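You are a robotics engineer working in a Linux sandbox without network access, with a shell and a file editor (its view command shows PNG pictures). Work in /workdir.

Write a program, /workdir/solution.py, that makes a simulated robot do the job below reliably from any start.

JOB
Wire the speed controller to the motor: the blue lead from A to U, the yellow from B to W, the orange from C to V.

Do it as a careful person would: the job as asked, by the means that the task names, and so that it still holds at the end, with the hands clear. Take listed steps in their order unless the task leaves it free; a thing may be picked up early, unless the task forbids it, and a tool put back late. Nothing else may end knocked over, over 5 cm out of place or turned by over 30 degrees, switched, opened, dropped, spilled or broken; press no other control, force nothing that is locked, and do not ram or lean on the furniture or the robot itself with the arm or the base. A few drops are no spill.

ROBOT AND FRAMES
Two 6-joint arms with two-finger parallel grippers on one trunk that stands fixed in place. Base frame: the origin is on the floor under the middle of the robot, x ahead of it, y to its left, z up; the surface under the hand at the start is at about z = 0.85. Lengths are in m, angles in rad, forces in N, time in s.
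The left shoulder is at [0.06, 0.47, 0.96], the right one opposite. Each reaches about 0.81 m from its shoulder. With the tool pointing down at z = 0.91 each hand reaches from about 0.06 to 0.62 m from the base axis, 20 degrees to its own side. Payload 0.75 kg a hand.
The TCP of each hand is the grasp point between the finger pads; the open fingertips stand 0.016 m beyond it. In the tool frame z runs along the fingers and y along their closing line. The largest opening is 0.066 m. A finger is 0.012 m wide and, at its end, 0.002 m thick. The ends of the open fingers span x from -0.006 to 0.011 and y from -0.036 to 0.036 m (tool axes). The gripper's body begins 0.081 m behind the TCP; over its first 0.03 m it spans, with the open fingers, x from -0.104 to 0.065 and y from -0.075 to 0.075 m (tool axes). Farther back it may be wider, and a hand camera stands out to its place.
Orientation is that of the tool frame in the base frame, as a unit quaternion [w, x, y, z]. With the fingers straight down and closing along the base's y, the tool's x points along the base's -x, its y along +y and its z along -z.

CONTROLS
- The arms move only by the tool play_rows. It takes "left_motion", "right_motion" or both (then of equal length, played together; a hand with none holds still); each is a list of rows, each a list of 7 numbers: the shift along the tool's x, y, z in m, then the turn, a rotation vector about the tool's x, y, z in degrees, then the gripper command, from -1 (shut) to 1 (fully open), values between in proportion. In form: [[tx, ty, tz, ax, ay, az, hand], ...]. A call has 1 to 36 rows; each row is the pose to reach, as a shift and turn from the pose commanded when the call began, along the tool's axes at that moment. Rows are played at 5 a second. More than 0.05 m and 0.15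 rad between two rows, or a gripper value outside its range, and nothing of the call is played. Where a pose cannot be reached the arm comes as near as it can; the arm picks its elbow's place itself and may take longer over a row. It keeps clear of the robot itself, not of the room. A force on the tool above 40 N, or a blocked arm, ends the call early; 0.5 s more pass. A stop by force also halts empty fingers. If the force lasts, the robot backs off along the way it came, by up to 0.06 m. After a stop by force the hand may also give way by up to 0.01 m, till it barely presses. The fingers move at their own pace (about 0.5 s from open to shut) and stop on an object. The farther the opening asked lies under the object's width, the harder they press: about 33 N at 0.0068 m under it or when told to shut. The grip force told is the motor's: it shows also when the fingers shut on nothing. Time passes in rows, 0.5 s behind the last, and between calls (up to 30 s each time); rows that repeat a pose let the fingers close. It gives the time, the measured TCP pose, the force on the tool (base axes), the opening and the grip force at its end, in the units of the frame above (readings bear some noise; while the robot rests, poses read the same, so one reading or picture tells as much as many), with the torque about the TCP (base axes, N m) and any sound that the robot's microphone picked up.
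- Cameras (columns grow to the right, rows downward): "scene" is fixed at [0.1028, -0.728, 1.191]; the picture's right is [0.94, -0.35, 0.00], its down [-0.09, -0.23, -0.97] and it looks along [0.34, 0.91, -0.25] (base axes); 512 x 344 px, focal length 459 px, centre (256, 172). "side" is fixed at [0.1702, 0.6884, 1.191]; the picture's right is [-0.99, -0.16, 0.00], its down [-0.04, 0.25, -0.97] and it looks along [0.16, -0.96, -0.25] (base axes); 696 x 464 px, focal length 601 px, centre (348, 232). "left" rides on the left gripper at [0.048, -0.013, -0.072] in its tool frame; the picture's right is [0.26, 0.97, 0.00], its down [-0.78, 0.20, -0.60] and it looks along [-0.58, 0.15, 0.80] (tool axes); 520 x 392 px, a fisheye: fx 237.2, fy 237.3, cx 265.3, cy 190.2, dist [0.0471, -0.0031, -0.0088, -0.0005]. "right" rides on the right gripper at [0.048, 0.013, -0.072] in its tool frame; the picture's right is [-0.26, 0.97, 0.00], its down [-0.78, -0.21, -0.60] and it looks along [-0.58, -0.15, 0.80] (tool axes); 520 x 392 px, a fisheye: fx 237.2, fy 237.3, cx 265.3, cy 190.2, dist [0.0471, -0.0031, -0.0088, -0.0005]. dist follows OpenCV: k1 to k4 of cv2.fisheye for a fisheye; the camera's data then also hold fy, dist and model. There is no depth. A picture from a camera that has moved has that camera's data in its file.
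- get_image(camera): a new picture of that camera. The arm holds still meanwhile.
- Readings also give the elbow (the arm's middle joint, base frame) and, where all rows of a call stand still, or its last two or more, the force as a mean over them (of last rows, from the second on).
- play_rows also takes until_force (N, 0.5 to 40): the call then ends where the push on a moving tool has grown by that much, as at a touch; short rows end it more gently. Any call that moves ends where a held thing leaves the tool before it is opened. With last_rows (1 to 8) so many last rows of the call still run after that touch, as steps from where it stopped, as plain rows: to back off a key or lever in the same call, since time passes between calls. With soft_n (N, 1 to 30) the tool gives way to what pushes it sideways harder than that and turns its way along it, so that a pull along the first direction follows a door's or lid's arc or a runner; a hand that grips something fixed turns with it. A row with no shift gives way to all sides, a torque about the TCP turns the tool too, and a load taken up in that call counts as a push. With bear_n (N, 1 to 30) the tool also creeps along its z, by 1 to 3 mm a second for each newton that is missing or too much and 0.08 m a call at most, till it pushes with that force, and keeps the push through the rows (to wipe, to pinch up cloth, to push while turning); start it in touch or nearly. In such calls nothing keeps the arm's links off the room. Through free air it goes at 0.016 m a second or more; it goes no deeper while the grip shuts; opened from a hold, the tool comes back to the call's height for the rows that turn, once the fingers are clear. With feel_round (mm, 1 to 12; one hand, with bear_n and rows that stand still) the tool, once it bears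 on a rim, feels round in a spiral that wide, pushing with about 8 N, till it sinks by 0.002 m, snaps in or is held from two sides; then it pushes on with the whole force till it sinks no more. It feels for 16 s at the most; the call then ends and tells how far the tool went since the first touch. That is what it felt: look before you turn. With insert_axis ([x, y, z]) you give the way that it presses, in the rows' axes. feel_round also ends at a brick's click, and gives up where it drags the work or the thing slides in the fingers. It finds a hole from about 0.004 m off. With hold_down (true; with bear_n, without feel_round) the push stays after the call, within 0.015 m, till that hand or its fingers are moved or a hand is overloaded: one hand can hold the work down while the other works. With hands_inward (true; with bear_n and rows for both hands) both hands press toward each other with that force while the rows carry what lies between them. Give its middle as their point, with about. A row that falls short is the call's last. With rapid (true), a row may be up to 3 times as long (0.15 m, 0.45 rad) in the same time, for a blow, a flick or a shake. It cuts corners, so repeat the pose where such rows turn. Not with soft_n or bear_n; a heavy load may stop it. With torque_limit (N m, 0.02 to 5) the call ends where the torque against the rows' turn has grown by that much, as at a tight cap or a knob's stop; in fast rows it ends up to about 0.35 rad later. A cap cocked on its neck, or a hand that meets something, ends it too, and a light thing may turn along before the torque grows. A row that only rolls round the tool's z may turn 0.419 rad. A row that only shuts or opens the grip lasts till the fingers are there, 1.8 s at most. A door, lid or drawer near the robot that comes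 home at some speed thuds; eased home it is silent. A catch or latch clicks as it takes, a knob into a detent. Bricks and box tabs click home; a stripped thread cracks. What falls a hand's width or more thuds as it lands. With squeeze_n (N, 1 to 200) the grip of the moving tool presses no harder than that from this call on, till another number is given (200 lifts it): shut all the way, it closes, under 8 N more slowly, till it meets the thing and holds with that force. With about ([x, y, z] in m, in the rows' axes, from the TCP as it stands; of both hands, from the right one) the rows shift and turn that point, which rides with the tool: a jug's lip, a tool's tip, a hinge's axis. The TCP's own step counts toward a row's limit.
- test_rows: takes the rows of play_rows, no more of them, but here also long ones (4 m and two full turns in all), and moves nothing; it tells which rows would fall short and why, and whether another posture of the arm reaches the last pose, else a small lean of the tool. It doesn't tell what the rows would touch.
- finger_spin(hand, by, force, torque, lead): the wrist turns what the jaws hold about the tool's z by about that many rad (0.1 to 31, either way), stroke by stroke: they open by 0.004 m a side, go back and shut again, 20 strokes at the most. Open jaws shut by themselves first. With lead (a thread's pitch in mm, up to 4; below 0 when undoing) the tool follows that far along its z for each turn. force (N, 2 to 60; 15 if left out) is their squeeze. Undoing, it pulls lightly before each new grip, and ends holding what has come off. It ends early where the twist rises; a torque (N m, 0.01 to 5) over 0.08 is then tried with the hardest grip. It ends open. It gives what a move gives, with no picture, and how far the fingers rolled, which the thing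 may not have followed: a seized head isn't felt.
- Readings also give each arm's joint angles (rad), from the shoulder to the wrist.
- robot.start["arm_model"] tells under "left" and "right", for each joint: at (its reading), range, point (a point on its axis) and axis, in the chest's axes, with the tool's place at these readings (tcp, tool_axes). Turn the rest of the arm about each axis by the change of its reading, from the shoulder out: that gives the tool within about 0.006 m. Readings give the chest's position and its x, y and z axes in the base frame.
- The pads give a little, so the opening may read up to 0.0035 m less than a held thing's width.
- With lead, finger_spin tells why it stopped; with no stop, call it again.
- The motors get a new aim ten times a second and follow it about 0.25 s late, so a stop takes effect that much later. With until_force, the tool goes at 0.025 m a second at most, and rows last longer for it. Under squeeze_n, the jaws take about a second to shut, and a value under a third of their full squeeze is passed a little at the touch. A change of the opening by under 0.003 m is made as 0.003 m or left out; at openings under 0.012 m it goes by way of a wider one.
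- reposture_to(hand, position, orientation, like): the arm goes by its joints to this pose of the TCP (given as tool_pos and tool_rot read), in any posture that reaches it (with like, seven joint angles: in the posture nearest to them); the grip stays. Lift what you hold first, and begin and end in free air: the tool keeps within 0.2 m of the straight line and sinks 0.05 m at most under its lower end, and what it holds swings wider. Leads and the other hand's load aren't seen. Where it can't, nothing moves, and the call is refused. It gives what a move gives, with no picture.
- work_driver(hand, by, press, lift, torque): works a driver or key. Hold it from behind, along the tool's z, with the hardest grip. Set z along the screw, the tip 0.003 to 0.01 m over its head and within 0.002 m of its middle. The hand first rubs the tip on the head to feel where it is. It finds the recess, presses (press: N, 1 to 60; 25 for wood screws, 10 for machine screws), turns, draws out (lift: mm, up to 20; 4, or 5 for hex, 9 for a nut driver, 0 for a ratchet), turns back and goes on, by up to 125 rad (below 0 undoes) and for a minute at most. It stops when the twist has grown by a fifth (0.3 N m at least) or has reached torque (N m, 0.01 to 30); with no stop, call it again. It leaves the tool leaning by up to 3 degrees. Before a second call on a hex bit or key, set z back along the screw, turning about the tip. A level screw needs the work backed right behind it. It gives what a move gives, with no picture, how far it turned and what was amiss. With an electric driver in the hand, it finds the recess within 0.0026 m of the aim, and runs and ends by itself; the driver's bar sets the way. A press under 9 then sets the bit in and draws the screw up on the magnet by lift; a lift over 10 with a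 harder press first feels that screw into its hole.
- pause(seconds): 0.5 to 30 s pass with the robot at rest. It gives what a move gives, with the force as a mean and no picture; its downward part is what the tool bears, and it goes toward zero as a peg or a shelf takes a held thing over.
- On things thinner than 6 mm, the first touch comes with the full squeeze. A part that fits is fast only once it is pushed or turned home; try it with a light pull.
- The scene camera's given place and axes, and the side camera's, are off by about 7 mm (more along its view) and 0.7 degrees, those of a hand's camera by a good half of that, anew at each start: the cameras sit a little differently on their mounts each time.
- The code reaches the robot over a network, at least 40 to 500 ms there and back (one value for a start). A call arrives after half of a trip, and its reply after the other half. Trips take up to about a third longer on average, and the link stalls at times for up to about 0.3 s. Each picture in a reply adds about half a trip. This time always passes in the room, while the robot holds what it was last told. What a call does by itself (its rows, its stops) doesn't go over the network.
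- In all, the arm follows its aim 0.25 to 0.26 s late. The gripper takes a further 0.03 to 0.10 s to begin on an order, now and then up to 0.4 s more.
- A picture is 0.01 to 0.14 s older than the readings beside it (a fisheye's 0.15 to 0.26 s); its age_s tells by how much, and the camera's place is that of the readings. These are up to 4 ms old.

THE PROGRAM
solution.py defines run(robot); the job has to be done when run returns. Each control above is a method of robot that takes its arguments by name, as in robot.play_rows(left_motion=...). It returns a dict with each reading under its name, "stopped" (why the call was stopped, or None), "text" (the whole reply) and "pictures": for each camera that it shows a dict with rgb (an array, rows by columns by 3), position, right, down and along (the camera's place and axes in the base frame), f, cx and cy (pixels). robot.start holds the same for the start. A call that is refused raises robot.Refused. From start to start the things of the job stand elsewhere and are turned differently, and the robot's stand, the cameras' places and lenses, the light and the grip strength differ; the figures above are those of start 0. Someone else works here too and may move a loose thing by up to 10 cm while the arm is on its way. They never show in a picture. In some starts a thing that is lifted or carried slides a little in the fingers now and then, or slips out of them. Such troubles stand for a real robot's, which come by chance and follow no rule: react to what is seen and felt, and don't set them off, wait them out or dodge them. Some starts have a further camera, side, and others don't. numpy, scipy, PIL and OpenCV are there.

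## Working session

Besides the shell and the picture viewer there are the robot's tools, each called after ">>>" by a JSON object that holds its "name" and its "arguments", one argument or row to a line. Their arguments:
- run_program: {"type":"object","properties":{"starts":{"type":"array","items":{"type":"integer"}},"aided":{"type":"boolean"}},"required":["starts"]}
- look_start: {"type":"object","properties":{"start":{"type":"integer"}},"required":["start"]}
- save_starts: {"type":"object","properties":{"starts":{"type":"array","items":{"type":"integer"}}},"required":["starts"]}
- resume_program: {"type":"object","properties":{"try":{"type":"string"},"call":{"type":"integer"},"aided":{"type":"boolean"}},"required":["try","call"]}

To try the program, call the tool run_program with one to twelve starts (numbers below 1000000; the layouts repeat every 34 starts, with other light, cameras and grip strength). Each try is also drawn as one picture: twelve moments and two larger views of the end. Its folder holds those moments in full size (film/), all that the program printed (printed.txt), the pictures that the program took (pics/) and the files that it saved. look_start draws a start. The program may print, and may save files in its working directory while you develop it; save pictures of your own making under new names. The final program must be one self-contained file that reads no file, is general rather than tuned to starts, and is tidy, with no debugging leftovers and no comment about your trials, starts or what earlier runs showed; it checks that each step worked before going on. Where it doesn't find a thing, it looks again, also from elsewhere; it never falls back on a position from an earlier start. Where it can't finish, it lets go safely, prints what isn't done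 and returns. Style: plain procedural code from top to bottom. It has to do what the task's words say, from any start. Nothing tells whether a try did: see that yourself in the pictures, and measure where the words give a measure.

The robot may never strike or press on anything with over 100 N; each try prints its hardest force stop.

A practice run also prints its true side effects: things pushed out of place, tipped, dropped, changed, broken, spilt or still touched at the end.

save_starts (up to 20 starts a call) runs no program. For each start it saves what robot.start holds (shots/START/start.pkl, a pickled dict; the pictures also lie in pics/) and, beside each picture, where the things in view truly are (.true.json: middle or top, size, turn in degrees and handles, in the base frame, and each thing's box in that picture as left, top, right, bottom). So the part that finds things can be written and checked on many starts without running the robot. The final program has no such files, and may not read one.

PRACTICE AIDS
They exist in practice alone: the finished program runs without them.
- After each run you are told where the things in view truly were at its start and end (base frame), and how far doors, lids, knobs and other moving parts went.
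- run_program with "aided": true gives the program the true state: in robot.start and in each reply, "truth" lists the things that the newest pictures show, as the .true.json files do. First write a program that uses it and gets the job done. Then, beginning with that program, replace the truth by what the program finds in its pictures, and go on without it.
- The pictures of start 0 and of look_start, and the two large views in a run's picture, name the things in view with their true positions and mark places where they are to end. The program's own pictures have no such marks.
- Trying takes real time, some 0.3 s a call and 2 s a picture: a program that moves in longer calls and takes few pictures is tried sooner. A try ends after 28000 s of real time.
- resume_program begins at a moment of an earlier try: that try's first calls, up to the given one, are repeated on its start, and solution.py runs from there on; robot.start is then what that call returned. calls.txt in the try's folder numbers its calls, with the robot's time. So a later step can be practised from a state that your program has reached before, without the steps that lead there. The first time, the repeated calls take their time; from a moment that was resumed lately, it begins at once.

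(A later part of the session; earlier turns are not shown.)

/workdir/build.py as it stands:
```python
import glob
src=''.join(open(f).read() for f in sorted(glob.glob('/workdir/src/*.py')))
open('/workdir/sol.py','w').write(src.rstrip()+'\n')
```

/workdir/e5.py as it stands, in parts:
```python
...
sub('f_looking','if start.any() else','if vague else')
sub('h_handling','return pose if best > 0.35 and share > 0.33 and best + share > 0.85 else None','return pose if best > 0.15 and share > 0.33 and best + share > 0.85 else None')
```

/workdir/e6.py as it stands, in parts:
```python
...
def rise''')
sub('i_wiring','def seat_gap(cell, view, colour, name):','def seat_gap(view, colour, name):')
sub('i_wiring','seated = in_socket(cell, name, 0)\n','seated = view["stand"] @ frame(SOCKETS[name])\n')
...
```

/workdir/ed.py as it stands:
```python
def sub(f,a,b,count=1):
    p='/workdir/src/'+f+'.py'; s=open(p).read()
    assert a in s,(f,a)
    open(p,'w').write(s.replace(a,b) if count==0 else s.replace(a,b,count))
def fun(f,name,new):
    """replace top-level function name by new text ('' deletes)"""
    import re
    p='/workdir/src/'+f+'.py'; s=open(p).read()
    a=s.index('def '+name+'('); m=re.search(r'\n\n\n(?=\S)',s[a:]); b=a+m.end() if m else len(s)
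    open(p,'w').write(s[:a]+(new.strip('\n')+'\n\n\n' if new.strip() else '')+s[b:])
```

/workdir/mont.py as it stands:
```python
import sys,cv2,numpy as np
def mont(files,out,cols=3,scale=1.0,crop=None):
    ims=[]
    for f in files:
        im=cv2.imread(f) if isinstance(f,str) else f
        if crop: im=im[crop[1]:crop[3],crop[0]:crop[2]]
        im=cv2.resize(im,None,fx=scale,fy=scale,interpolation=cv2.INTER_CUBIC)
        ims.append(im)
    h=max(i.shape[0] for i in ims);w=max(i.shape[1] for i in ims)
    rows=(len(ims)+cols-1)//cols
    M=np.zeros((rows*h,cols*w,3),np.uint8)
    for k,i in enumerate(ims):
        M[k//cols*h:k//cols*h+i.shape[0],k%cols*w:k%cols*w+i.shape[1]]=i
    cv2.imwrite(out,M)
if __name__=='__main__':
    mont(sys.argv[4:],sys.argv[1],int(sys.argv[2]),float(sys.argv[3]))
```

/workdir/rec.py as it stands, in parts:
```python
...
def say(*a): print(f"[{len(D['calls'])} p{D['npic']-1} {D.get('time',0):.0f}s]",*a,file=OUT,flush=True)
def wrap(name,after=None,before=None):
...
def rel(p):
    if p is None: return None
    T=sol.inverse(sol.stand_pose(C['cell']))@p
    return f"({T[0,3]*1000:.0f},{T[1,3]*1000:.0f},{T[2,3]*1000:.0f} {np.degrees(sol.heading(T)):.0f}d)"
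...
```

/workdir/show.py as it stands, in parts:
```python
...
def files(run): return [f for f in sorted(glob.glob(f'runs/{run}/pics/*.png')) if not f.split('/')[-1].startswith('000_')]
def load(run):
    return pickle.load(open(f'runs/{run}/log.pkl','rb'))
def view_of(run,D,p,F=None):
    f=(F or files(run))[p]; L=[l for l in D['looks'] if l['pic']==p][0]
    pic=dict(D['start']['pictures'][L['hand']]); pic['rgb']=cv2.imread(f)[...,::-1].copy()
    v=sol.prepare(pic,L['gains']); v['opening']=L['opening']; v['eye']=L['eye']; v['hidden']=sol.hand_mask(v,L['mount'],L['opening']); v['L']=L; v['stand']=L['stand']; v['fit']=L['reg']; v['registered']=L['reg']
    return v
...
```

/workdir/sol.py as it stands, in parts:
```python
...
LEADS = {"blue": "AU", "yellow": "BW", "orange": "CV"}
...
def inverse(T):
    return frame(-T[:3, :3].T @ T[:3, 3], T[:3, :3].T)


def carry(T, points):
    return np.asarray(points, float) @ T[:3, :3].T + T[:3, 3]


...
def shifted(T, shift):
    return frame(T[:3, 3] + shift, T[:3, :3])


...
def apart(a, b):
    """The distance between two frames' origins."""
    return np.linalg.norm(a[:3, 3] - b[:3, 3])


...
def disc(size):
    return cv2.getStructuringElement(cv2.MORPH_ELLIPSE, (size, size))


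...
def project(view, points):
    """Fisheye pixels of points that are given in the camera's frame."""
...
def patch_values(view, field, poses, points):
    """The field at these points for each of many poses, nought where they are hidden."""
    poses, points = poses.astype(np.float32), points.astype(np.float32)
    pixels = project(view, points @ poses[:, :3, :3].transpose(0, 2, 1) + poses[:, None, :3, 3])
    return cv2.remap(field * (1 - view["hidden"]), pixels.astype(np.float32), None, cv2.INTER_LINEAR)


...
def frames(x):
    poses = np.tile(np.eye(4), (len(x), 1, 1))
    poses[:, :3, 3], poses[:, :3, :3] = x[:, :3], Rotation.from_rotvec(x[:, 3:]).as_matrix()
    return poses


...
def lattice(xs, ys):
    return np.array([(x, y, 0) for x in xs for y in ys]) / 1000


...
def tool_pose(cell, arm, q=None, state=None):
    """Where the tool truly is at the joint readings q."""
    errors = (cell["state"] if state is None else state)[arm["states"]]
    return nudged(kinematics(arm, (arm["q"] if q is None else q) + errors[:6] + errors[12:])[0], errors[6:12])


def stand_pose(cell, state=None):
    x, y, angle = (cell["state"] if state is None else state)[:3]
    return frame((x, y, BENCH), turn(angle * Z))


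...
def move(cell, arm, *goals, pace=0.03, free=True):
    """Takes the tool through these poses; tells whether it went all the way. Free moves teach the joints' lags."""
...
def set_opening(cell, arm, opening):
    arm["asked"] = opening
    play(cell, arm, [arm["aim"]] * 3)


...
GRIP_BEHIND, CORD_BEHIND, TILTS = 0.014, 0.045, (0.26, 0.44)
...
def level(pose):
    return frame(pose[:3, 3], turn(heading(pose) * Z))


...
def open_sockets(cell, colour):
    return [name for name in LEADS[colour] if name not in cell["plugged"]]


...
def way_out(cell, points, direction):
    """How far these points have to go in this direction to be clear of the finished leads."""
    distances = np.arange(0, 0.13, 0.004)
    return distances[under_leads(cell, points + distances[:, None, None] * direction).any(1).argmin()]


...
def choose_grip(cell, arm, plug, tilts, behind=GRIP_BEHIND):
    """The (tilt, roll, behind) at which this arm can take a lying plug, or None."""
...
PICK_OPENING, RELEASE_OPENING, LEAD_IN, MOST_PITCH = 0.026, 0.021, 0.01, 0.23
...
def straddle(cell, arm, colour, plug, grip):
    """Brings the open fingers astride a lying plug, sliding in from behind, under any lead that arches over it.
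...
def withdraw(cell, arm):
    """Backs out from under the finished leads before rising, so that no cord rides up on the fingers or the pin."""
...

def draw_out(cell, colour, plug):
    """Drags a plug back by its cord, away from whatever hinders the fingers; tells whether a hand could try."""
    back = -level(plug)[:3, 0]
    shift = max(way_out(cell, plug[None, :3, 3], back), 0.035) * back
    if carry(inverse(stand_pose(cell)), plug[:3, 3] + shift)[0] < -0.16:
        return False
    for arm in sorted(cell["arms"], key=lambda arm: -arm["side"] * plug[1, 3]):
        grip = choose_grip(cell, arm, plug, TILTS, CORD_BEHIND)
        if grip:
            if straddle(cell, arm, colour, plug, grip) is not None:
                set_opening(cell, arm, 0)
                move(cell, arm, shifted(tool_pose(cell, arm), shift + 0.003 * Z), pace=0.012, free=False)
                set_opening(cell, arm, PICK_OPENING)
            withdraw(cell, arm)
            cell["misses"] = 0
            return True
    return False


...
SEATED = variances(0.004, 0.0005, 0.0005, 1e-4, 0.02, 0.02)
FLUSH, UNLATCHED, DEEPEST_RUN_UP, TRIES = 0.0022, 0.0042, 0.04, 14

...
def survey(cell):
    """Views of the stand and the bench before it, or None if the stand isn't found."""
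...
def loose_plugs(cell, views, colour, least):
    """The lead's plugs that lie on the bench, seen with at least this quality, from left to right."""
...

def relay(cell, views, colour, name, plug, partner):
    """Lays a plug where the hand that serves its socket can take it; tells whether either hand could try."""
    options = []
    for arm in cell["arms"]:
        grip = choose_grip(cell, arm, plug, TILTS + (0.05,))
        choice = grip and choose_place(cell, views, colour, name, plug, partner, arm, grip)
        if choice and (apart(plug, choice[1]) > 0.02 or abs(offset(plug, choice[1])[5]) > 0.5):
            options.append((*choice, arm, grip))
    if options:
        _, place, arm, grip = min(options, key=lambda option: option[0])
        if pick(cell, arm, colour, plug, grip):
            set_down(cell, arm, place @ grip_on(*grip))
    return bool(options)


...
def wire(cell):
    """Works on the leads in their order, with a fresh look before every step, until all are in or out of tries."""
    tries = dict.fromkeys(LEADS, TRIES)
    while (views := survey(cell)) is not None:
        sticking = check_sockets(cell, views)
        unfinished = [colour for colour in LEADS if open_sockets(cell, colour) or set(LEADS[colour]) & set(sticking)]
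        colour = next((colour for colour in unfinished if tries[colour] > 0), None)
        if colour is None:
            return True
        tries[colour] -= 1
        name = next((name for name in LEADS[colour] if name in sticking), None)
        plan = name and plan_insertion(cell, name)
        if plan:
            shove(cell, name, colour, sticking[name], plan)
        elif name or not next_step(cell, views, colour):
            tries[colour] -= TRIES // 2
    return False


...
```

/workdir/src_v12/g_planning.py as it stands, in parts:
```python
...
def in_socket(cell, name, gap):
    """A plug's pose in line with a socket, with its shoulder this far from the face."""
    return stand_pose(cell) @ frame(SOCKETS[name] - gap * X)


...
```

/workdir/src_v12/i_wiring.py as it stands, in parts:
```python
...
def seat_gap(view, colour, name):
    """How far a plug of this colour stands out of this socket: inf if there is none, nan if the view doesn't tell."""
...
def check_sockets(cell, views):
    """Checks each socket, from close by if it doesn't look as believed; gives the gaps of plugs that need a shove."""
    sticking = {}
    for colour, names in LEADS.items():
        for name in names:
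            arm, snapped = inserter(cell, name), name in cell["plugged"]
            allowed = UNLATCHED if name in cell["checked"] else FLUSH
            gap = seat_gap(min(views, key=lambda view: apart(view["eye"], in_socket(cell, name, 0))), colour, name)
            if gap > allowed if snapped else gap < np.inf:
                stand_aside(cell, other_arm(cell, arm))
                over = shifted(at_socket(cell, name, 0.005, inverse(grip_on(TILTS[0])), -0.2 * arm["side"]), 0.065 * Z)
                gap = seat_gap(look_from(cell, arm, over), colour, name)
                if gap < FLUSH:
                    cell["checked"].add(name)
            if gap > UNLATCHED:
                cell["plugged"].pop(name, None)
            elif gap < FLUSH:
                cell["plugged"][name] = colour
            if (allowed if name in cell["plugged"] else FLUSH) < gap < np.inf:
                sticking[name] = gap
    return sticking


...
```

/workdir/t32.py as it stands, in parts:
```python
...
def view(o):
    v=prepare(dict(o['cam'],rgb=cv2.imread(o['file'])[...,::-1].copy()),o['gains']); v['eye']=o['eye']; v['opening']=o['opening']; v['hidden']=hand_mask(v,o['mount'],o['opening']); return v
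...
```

View /workdir/v/b.png

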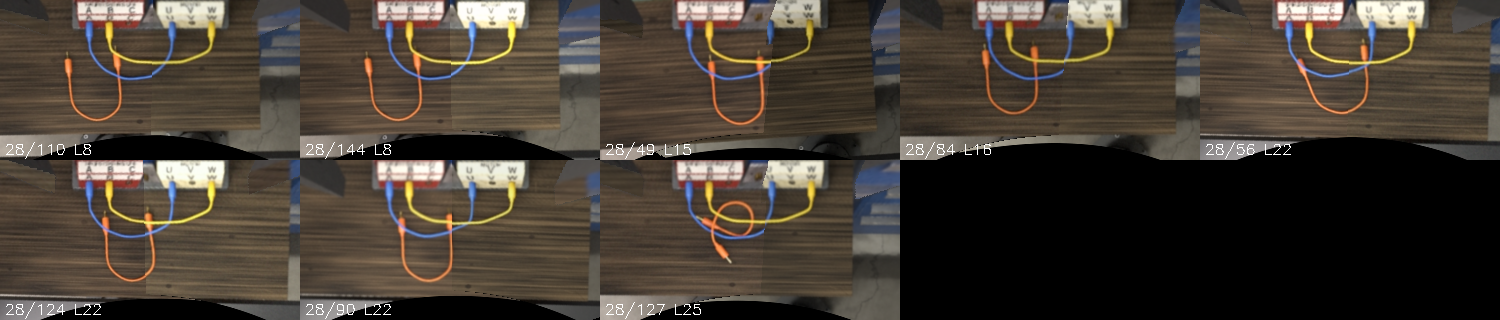

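View /workdir/v/a.png

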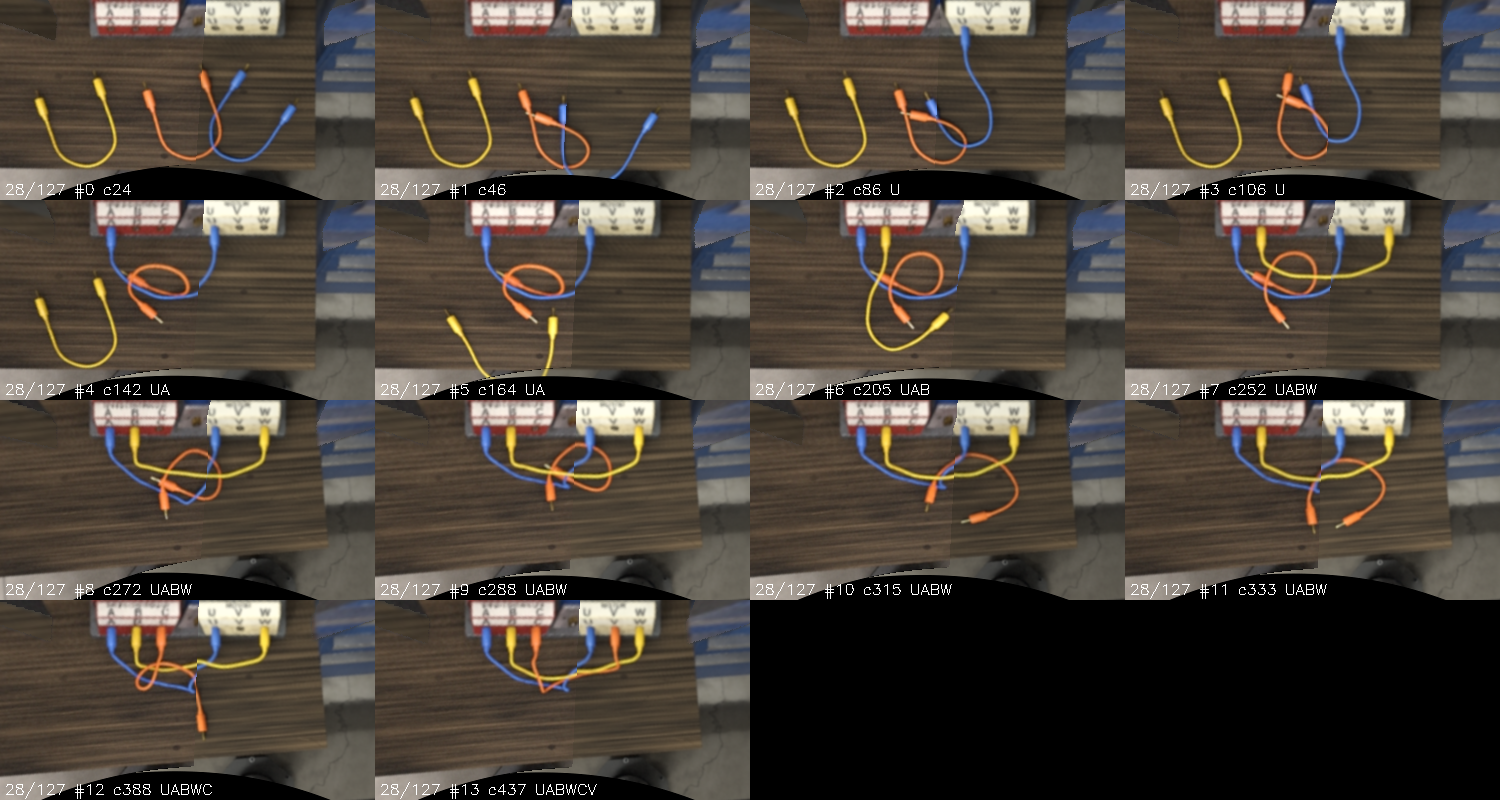

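```bash
cd /workdir && cat > t73.py <<'EOF'
"""t73.py PREFIX...: where a later loose lead lies over the current one"""
import sys,glob,pickle,numpy as np,cv2,show,sol
from sol import *
from mont import mont
R=[]
for pre in sys.argv[1:]:
  for d in sorted(glob.glob('runs/'+pre+'*')):
    run=d[5:]; D=show.load(run); F=show.files(run)
    if len(F)<D['npic']: continue
    for k,(call,_,idx,cell) in enumerate(D['cells']):
        todo=[c for c in LEADS if open_sockets(cell,c)]
        if len(todo)<2: continue
        col=todo[0]; best=None; sums=[]
        for i in idx:
            v=show.view_of(run,D,D['looks'][i]['pic'],F)
            g=lattice(range(-260,0),range(-300,350))+0.005*Z
            for o in todo[1:]:
                f=np.float32((v[o]>0.9)&(v[col]>0.5)&(v[col]<0.86))
                m=patch_values(v,f,inverse(v['eye'])@v['stand']@frames(np.c_[np.arange(-0.26,0,0.001),np.zeros((260,5))]),lattice([0],range(-300,350))+0.005*Z)
                b=cv2.boxFilter(m,-1,(9,9),normalize=False); j=np.unravel_index(b.argmax(),b.shape)
                sums.append(round(float(b.max())))
                if best is None or b.max()>best[0]:
                    u=project(v,carry(inverse(v['eye'])@v['stand'],np.array([j[0]/1000-0.26,j[1]/1000-0.3,0.005])))
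                    im=cv2.getRectSubPix(np.clip(v['colour'][...,::-1]*255,0,255).astype(np.uint8),(50,50),tuple(map(float,u)))
                    best=(b.max(),o,j,cv2.resize(im,(150,150),interpolation=cv2.INTER_CUBIC))
        R.append((best[0],run,k,col,best[1],best[2],best[3],sums))
pickle.dump(R,open('/tmp/cov.pkl','wb'))
R.sort(key=lambda r:-r[0]); ims=[]
print(len(R),[round(float(r[0])) for r in R[:60]])
for a,run,k,col,o,j,im,sums in R[:40]:
    cv2.putText(im,f"{run[1:3]}/{run[9:]} #{k} L{int(run[9:])%34}",(2,12),0,0.4,(255,255,255),1); cv2.putText(im,f"{col[0]}<{o[0]} {sums}",(2,145),0,0.35,(255,255,255),1); ims.append(im)
mont(ims,'v/a.png',10)
EOF
time python3 t73.py 023 024 025 026 027 028
```

```text
331 [41, 15, 12, 12, 12, 11, 10, 10, 10, 8, 8, 8, 8, 7, 7, 7, 7, 7, 7, 7, 6, 6, 5, 5, 5, 5, 5, 4, 4, 4, 4, 4, 4, 4, 4, 4, 3, 3, 3, 3, 3, 3, 3, 2, 2, 2, 2, 2, 2, 2, 2, 2, 2, 2, 2, 2, 2, 2, 2, 2]
real	1m33.147s
user	1m30.813s
sys	0m2.081s
```

View /workdir/v/a.png

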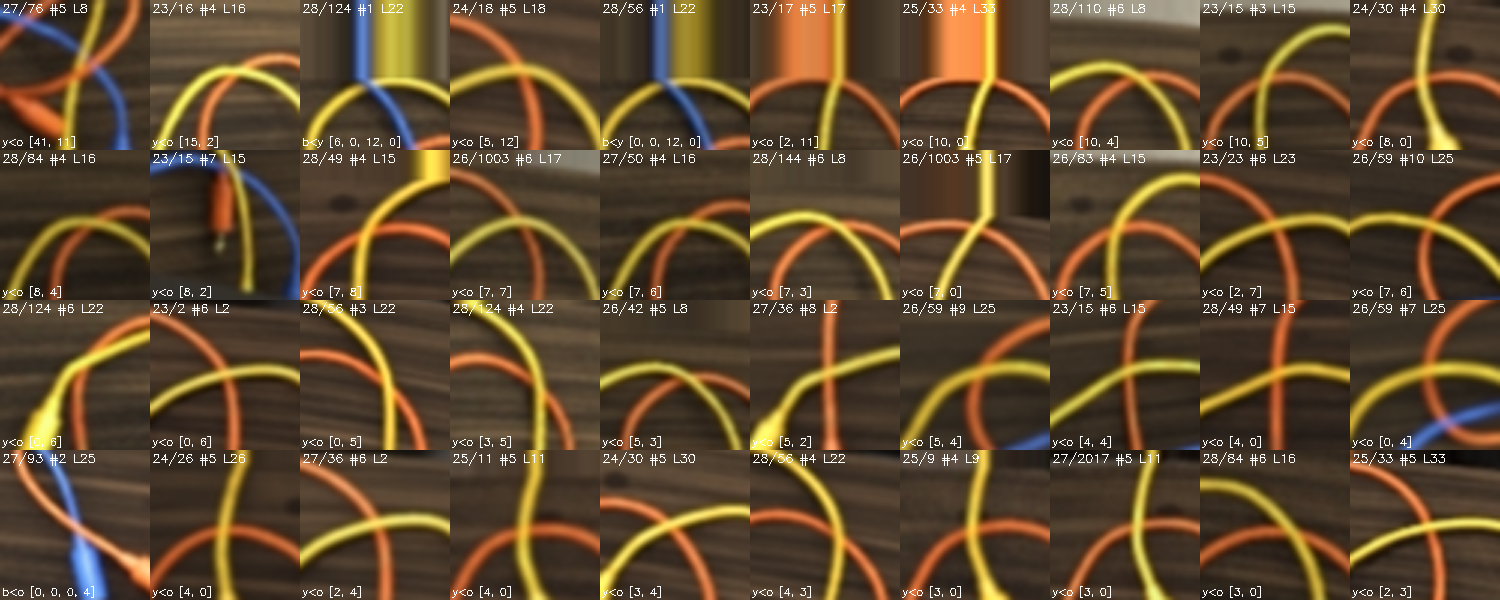

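```bash
cd /workdir && cat > t73.py <<'EOF'
"""t73.py PREFIX...: where a later loose lead lies over the current one"""
import sys,glob,pickle,numpy as np,cv2,show,sol
from sol import *
from mont import mont
def breaks(view,colour):
    _,labels,sizes,_=cv2.connectedComponentsWithStats(np.uint8(view[colour]>0.86))
    labels=np.float32(labels*(sizes[labels,4]>25))
    return cv2.dilate(labels,disc(21))>cv2.erode(np.where(labels>0,labels,np.float32(1e6)),disc(21))
R=[]
for pre in sys.argv[1:]:
  for d in sorted(glob.glob('runs/'+pre+'*')):
    run=d[5:]; D=show.load(run); F=show.files(run)
    if len(F)<D['npic']: continue
    for k,(call,_,idx,cell) in enumerate(D['cells']):
        todo=[c for c in LEADS if open_sockets(cell,c)]
        if len(todo)<2: continue
        col=todo[0]; best=None; sums=[]
        for i in idx:
            v=show.view_of(run,D,D['looks'][i]['pic'],F)
            for o in todo[1:]:
                f=np.float32((v[o]>0.86)&breaks(v,col)&~breaks(v,o))
                m=patch_values(v,f,inverse(v['eye'])@v['stand']@frames(np.c_[np.arange(-0.26,0,0.001),np.zeros((260,5))]),lattice([0],range(-300,350))+0.005*Z)
                b=cv2.boxFilter(m,-1,(25,25),normalize=False); j=np.unravel_index(b.argmax(),b.shape)
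                sums.append(round(float(b.max())))
                if best is None or b.max()>best[0]:
                    u=project(v,carry(inverse(v['eye'])@v['stand'],np.array([j[0]/1000-0.26,j[1]/1000-0.3,0.005])))
                    im=cv2.getRectSubPix(np.clip(v['colour'][...,::-1]*255,0,255).astype(np.uint8),(50,50),tuple(map(float,u)))
                    best=(b.max(),o,j,cv2.resize(im,(150,150),interpolation=cv2.INTER_CUBIC))
        R.append((best[0],run,k,col,best[1],best[2],best[3],sums))
pickle.dump(R,open('/tmp/cov.pkl','wb'))
R.sort(key=lambda r:-r[0]); ims=[]
print(len(R),[round(float(r[0])) for r in R[:60]])
for a,run,k,col,o,j,im,sums in R[:30]:
    cv2.putText(im,f"{run[1:3]}/{run[9:]} #{k} L{int(run[9:])%34}",(2,12),0,0.4,(255,255,255),1); cv2.putText(im,f"{col[0]}<{o[0]} {sums}",(2,145),0,0.35,(255,255,255),1); ims.append(im)
mont(ims,'v/a.png',10)
EOF
time python3 t73.py 023 024 025 026 027 028
```

```text
331 [153, 145, 119, 114, 108, 99, 97, 95, 87, 85, 84, 82, 80, 72, 68, 67, 67, 67, 64, 64, 63, 62, 61, 60, 59, 59, 58, 58, 58, 58, 58, 57, 57, 56, 55, 55, 54, 54, 53, 53, 53, 53, 53, 52, 52, 51, 51, 51, 50, 50, 50, 50, 50, 49, 49, 49, 49, 48, 48, 48]
real	1m1.211s
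user	1m1.077s
sys	0m1.183s
```

View /workdir/v/a.png

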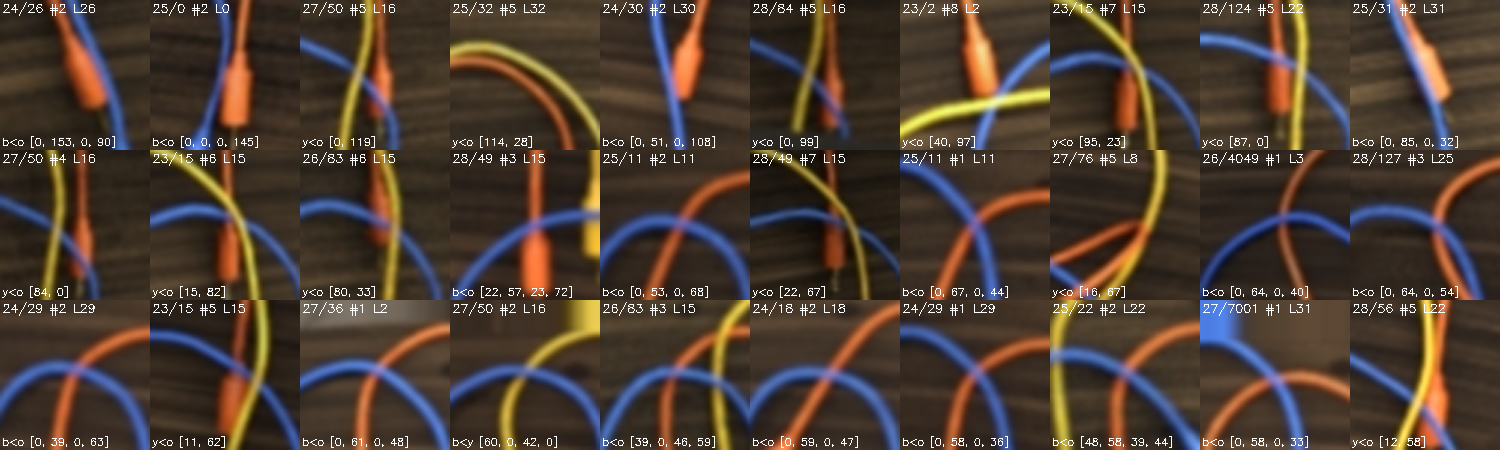

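```bash
cd /workdir && cat > t73.py <<'EOF'
import sys,glob,pickle,numpy as np,cv2,show,sol
from sol import *
G=lattice(range(-240,-10,2),range(-200,300,2))+0.003*Z
for pre in sys.argv[1:]:
  out=[]
  for d in sorted(glob.glob('runs/'+pre+'*')):
    run=d[5:]
    try: D=show.load(run); F=show.files(run)
    except Exception: continue
    if len(F)<D['npic'] or not D['cells'] or D['cells'][0][3]['plugged']: continue
    V=[show.view_of(run,D,D['looks'][i]['pic'],F) for i in D['cells'][0][2]]
    s=[[round(4*float(patch_values(v,v[o]*cv2.dilate(v['blue'],disc(13)),(inverse(v['eye'])@v['stand'])[None],G).sum())) for v in V] for o in ('yellow','orange')]
    out.append(f"L{int(run[9:])%34}:{s if np.max(s) else 0}")
  print(pre,*out)
EOF
python3 t73.py 019 020 021 022 023 024 025 026 027 028
```

```text
019 L12:[[8, 0], [0, 1]] L15:0 L16:[[10, 1], [0, 5]] L2:[[2, 0], [0, 0]] L20:[[5, 1], [0, 2]] L22:[[1, 0], [0, 0]] L25:[[0, 0], [269, 391]] L5:[[2, 0], [0, 4]]
020
021
022 L1:0 L10:[[1, 0], [0, 0]] L11:0 L13:[[0, 1], [0, 0]] L4:[[1, 0], [0, 0]] L6:[[1, 2], [0, 1]] L8:[[0, 1], [0, 1]] L9:[[3, 1], [0, 1]]
023 L14:0 L15:0 L16:[[9, 1], [0, 3]] L17:[[2, 0], [0, 0]] L2:[[5, 0], [0, 0]] L23:[[2, 1], [0, 0]] L25:[[0, 0], [275, 391]] L28:[[2, 3], [0, 0]]
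024 L18:0 L19:[[3, 1], [0, 0]] L21:[[1, 0], [0, 0]] L24:[[1, 0], [0, 0]] L26:[[0, 0], [24, 82]] L27:[[1, 1], [0, 0]] L29:[[2, 0], [0, 0]] L30:[[2, 1], [0, 0]]
025 L0:[[1, 1], [0, 1]] L11:0 L22:[[1, 0], [0, 0]] L31:[[4, 1], [0, 0]] L32:[[2, 1], [0, 3]] L33:[[0, 2], [0, 0]] L8:[[0, 1], [0, 0]] L9:[[3, 1], [0, 1]]
026 L17:[[1, 1], [0, 0]] L11:[[4, 1], [0, 2]] L5:[[0, 7], [0, 0]] L3:[[1, 0], [90, 240]] L8:[[2, 0], [0, 0]] L9:[[3, 1], [1, 2]] L25:[[0, 0], [276, 401]] L15:[[1, 0], [0, 0]]
027 L11:[[4, 1], [0, 0]] L2:[[1, 3], [0, 0]] L16:[[1, 0], [0, 1]] L31:[[3, 0], [0, 0]] L8:0 L22:[[1, 1], [0, 1]] L10:[[2, 0], [0, 0]] L25:[[0, 2], [273, 371]]
028 L8:[[1, 0], [0, 0]] L22:[[3, 1], [0, 1]] L25:[[0, 0], [291, 352]] L8:[[1, 0], [0, 0]] L15:0 L22:[[2, 1], [0, 0]] L16:[[2, 0], [0, 0]] L22:[[1, 1], [0, 0]]
```

```bash
cd /workdir && sed -i 's/disc(13)/disc(9)/' t73.py && python3 t73.py 023_start25 024_start26 026_start4049 026_start59 027_start93 028_start127 023_start16; python3 top3.py 026_start4049 0 024_start26 0 026_start59 0 1; grep -n "^def \|^[A-Z_, ]* = " src/a_geometry.py | cut -c1-120
```

```text
023_start25 L25:[[0, 0], [162, 189]]
024_start26 L26:[[0, 0], [0, 2]]
026_start4049 L3:[[0, 0], [25, 102]]
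026_start59 L25:[[0, 0], [137, 241]]
027_start93 L25:[[0, 0], [149, 220]]
028_start127 L25:[[0, 0], [167, 177]]
023_start16 L16:[[2, 0], [0, 1]]
14:LEADS = {"blue": "AU", "yellow": "BW", "orange": "CV"}
15:BENCH, SPAN = 0.85, 0.19
16:X, Y, Z = np.eye(3)
21:def frame(position=(0, 0, 0), rotation=np.eye(3)):
22:    T = np.eye(4)
27:def turn(vector):
31:def turn_vector(R):
35:def inverse(T):
39:def carry(T, points):
43:def nudged(T, x):
48:def shifted(T, shift):
52:def offset(T, goal):
54:    D = inverse(T) @ goal
58:def heading(T):
62:def apart(a, b):
67:def unit(v):
72:def between(a, b, count, start=0.0, stop=1.0):
76:def slopes(function, x):
81:def least_squares(residuals, x, prior, scale, rounds=3):
87:        H = J.T @ (J * weight[:, None]) + information
92:def variances(*spreads):
```

View /workdir/v/a.png

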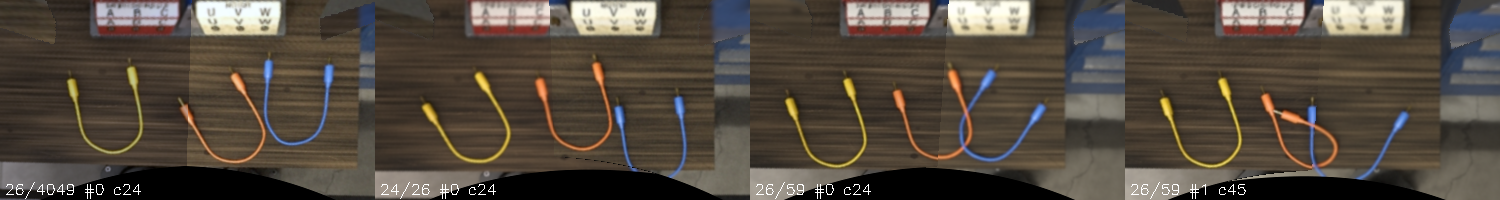

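```bash
cd /workdir && cat > /tmp/e.py <<'EOF'
from ed import *
fun('h_handling','draw_out','''def drag(cell, colour, plug, shift, behind):
    """Slides a plug along the bench, held this far behind its shoulder; tells whether a hand could try."""
    for arm in sorted(cell["arms"], key=lambda arm: -arm["side"] * plug[1, 3]):
        grip = choose_grip(cell, arm, plug, TILTS, behind)
        if grip:
            if straddle(cell, arm, colour, plug, grip) is not None:
                set_opening(cell, arm, 0)
                move(cell, arm, shifted(tool_pose(cell, arm), shift + 0.003 * Z), pace=0.012, free=False)
                set_opening(cell, arm, PICK_OPENING)
            withdraw(cell, arm)
            cell["misses"] = 0
            return True
    return False


def draw_out(cell, colour, plug):
    """Drags a plug back by its cord, away from whatever hinders the fingers; tells whether a hand could try."""
    back = -level(plug)[:3, 0]
    shift = max(way_out(cell, plug[None, :3, 3], back), 0.035) * back
    on_bench = carry(inverse(stand_pose(cell)), plug[:3, 3] + shift)[0] > -0.16
    return on_bench and drag(cell, colour, plug, shift, CORD_BEHIND)
''')
sub('i_wiring','''def relay(cell,''','''def contact(view, colour, other):
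    """The area, in square millimetres, in which the other lead touches this one before the stand."""
    touching = view[other] * cv2.dilate(view[colour], disc(9))
    return 4 * patch_values(view, touching, inverse(view["eye"])[None] @ view["stand"], BEFORE_STAND).sum()


def slide_off(cell, views, colour):
    """Slides aside a lead that lies across this one and would be carried along by it; tells whether it tried."""
    for other in LEADS:
        if other != colour and sum(contact(view, colour, other) for view in views) > 160:
            ours, theirs = (loose_plugs(cell, views, lead, 0.4) for lead in (colour, other))
            if ours and len(theirs) == 2:
                left = stand_pose(cell)[:3, 1]
                side = 1 if left @ (np.mean(theirs, 0) - np.mean(ours, 0))[:3, 3] > 0 else -1
                far, near = theirs[::side]
                return drag(cell, other, near if apart(near, far) > 0.08 else far, 0.05 * side * left, GRIP_BEHIND)
    return False


def relay(cell,''')
sub('i_wiring','''    tries = dict.fromkeys(LEADS, TRIES)
    while (views := survey(cell)) is not None:
''','''    tries, slides = dict.fromkeys(LEADS, TRIES), 3
    while (views := survey(cell)) is not None:
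        if slides and slide_off(cell, views, next(iter(LEADS))):
            slides -= 1
            continue
        slides = 0
''')
sub('i_wiring','''FLUSH, UNLATCHED,''','''BEFORE_STAND = lattice(range(-240, -10, 2), range(-200, 300, 2)) + 0.003 * Z
FLUSH, UNLATCHED,''',1)
EOF
PYTHONPATH=. python3 /tmp/e.py && python3 build.py && cat >> rec.py <<'EOF'
wrap('slide_off',lambda r,c,v,col: r and say('  SLID OFF'))
wrap('drag',None,lambda c,col,p,s,b: b==sol.GRIP_BEHIND and say('  DRAG',col,rel(p),s*1000))
EOF
python3 - <<'EOF'
import show,sol,numpy as np
from sol import *
for run in ('028_start127','026_start4049','028_start56'):
    D=show.load(run); F=show.files(run); cell=D['cells'][0][3]
    V=[show.view_of(run,D,D['looks'][i]['pic'],F) for i in D['cells'][0][2]]
    sol.drag=lambda c,col,p,s,b: print(col,(inverse(stand_pose(c))@p)[:3,3],s,[choose_grip(c,a,p,TILTS,b) for a in c['arms']]) or True
    print(run,sol.slide_off(cell,V,'blue'))
EOF
sed -n '/^def on_bench\|^FLUSH\|^BEFORE/p' sol.py; python3 br.py 028_start49 | head -c 300; python3 show.py 028_start49 7 8 -f -c 2 -s 1.4
```

```text
orange [-0.05758184 -0.02324505  0.00808809] [-0.00086829  0.04999246  0.        ] [(0.26, 0, 0.014), (0.26, 0, 0.014)]
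028_start127 True
026_start4049 False
028_start56 False
BEFORE_STAND = lattice(range(-240, -10, 2), range(-200, 300, 2)) + 0.003 * Z
FLUSH, UNLATCHED, DEEPEST_RUN_UP, TRIES = 0.0022, 0.0042, 0.04, 14
028_start49 {gap U nan } |p8 l(-57,-107,-9) >(-96,52) {gap U nan } |p16 r(-106,-119,-37) U ~+2 +0 {gap U nan } |p29 l(-92,59,31) A ~-2 -3 {NOT SEATED} {gap A 2.8 close} |p42  {'A': np.float64(0.0027805290613917566)} {SHOVE A} +2 {gap U nan } |p48 l(-80,13,7) {slid 0.56>0.69 9mm} >(-106,-61) {gap U n
```

View /workdir/v/a.png

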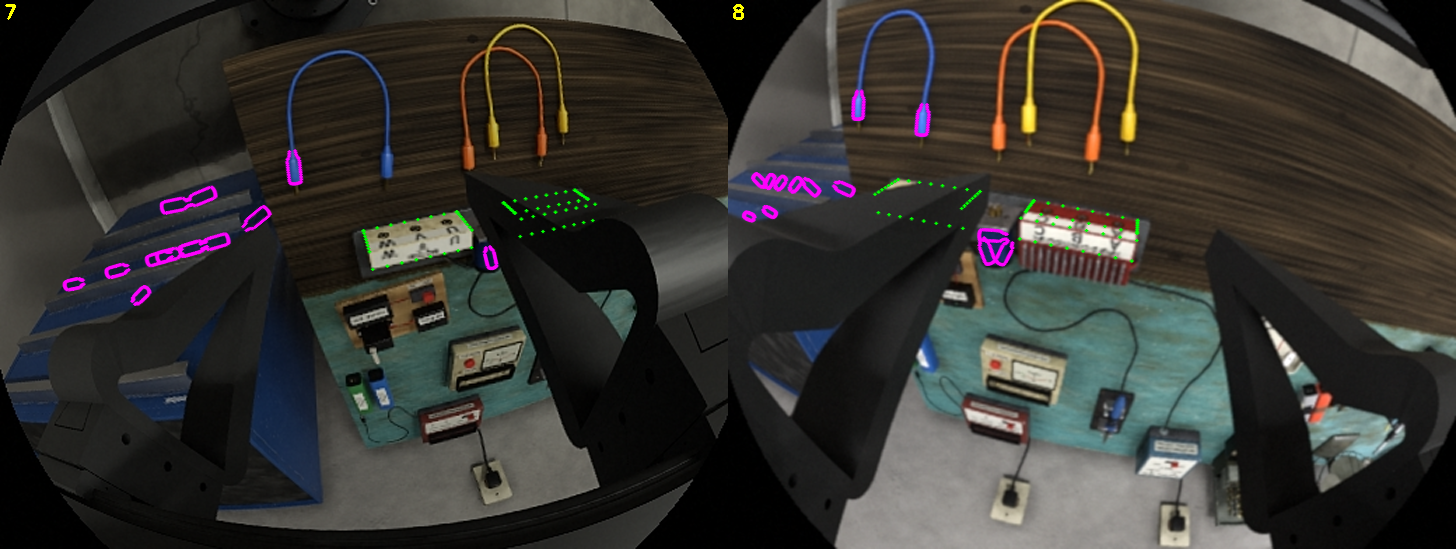

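```bash
cd /workdir && cat > /tmp/e.py <<'EOF'
from ed import *
sub('i_wiring','''            gap = seat_gap(min(views, key=lambda view: apart(view["eye"], in_socket(cell, name, 0))), colour, name)
''','''            nearest = sorted(views, key=lambda view: apart(view["eye"], in_socket(cell, name, 0)))
            gap = next((gap for view in nearest if not np.isnan(gap := seat_gap(view, colour, name))), np.nan)
''')
sub('d_plugs','[:14]','[:24]')
EOF
PYTHONPATH=. python3 /tmp/e.py; python3 build.py; python3 -c "import sol"
```

```text
(no output)
```

```bash
cd /workdir && cat > /tmp/e.py <<'EOF'
from ed import *
sub('i_wiring','''            nearest = sorted(views, key=lambda view: apart(view["eye"], in_socket(cell, name, 0)))
            gap = next((gap for view in nearest if not np.isnan(gap := seat_gap(view, colour, name))), np.nan)
''','''            near, far = sorted(views, key=lambda view: apart(view["eye"], in_socket(cell, name, 0)))
            gap = seat_gap(near, colour, name)
            gap = seat_gap(far, colour, name) if np.isnan(gap) else gap
''')
EOF
PYTHONPATH=. python3 /tmp/e.py; python3 build.py; python3 -c "import sol; print([(n,n%34) for n in (161,195,229,35,40,41,81,117)])"
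```

```text
[(161, 25), (195, 25), (229, 25), (35, 1), (40, 6), (41, 7), (81, 13), (117, 15)]
```

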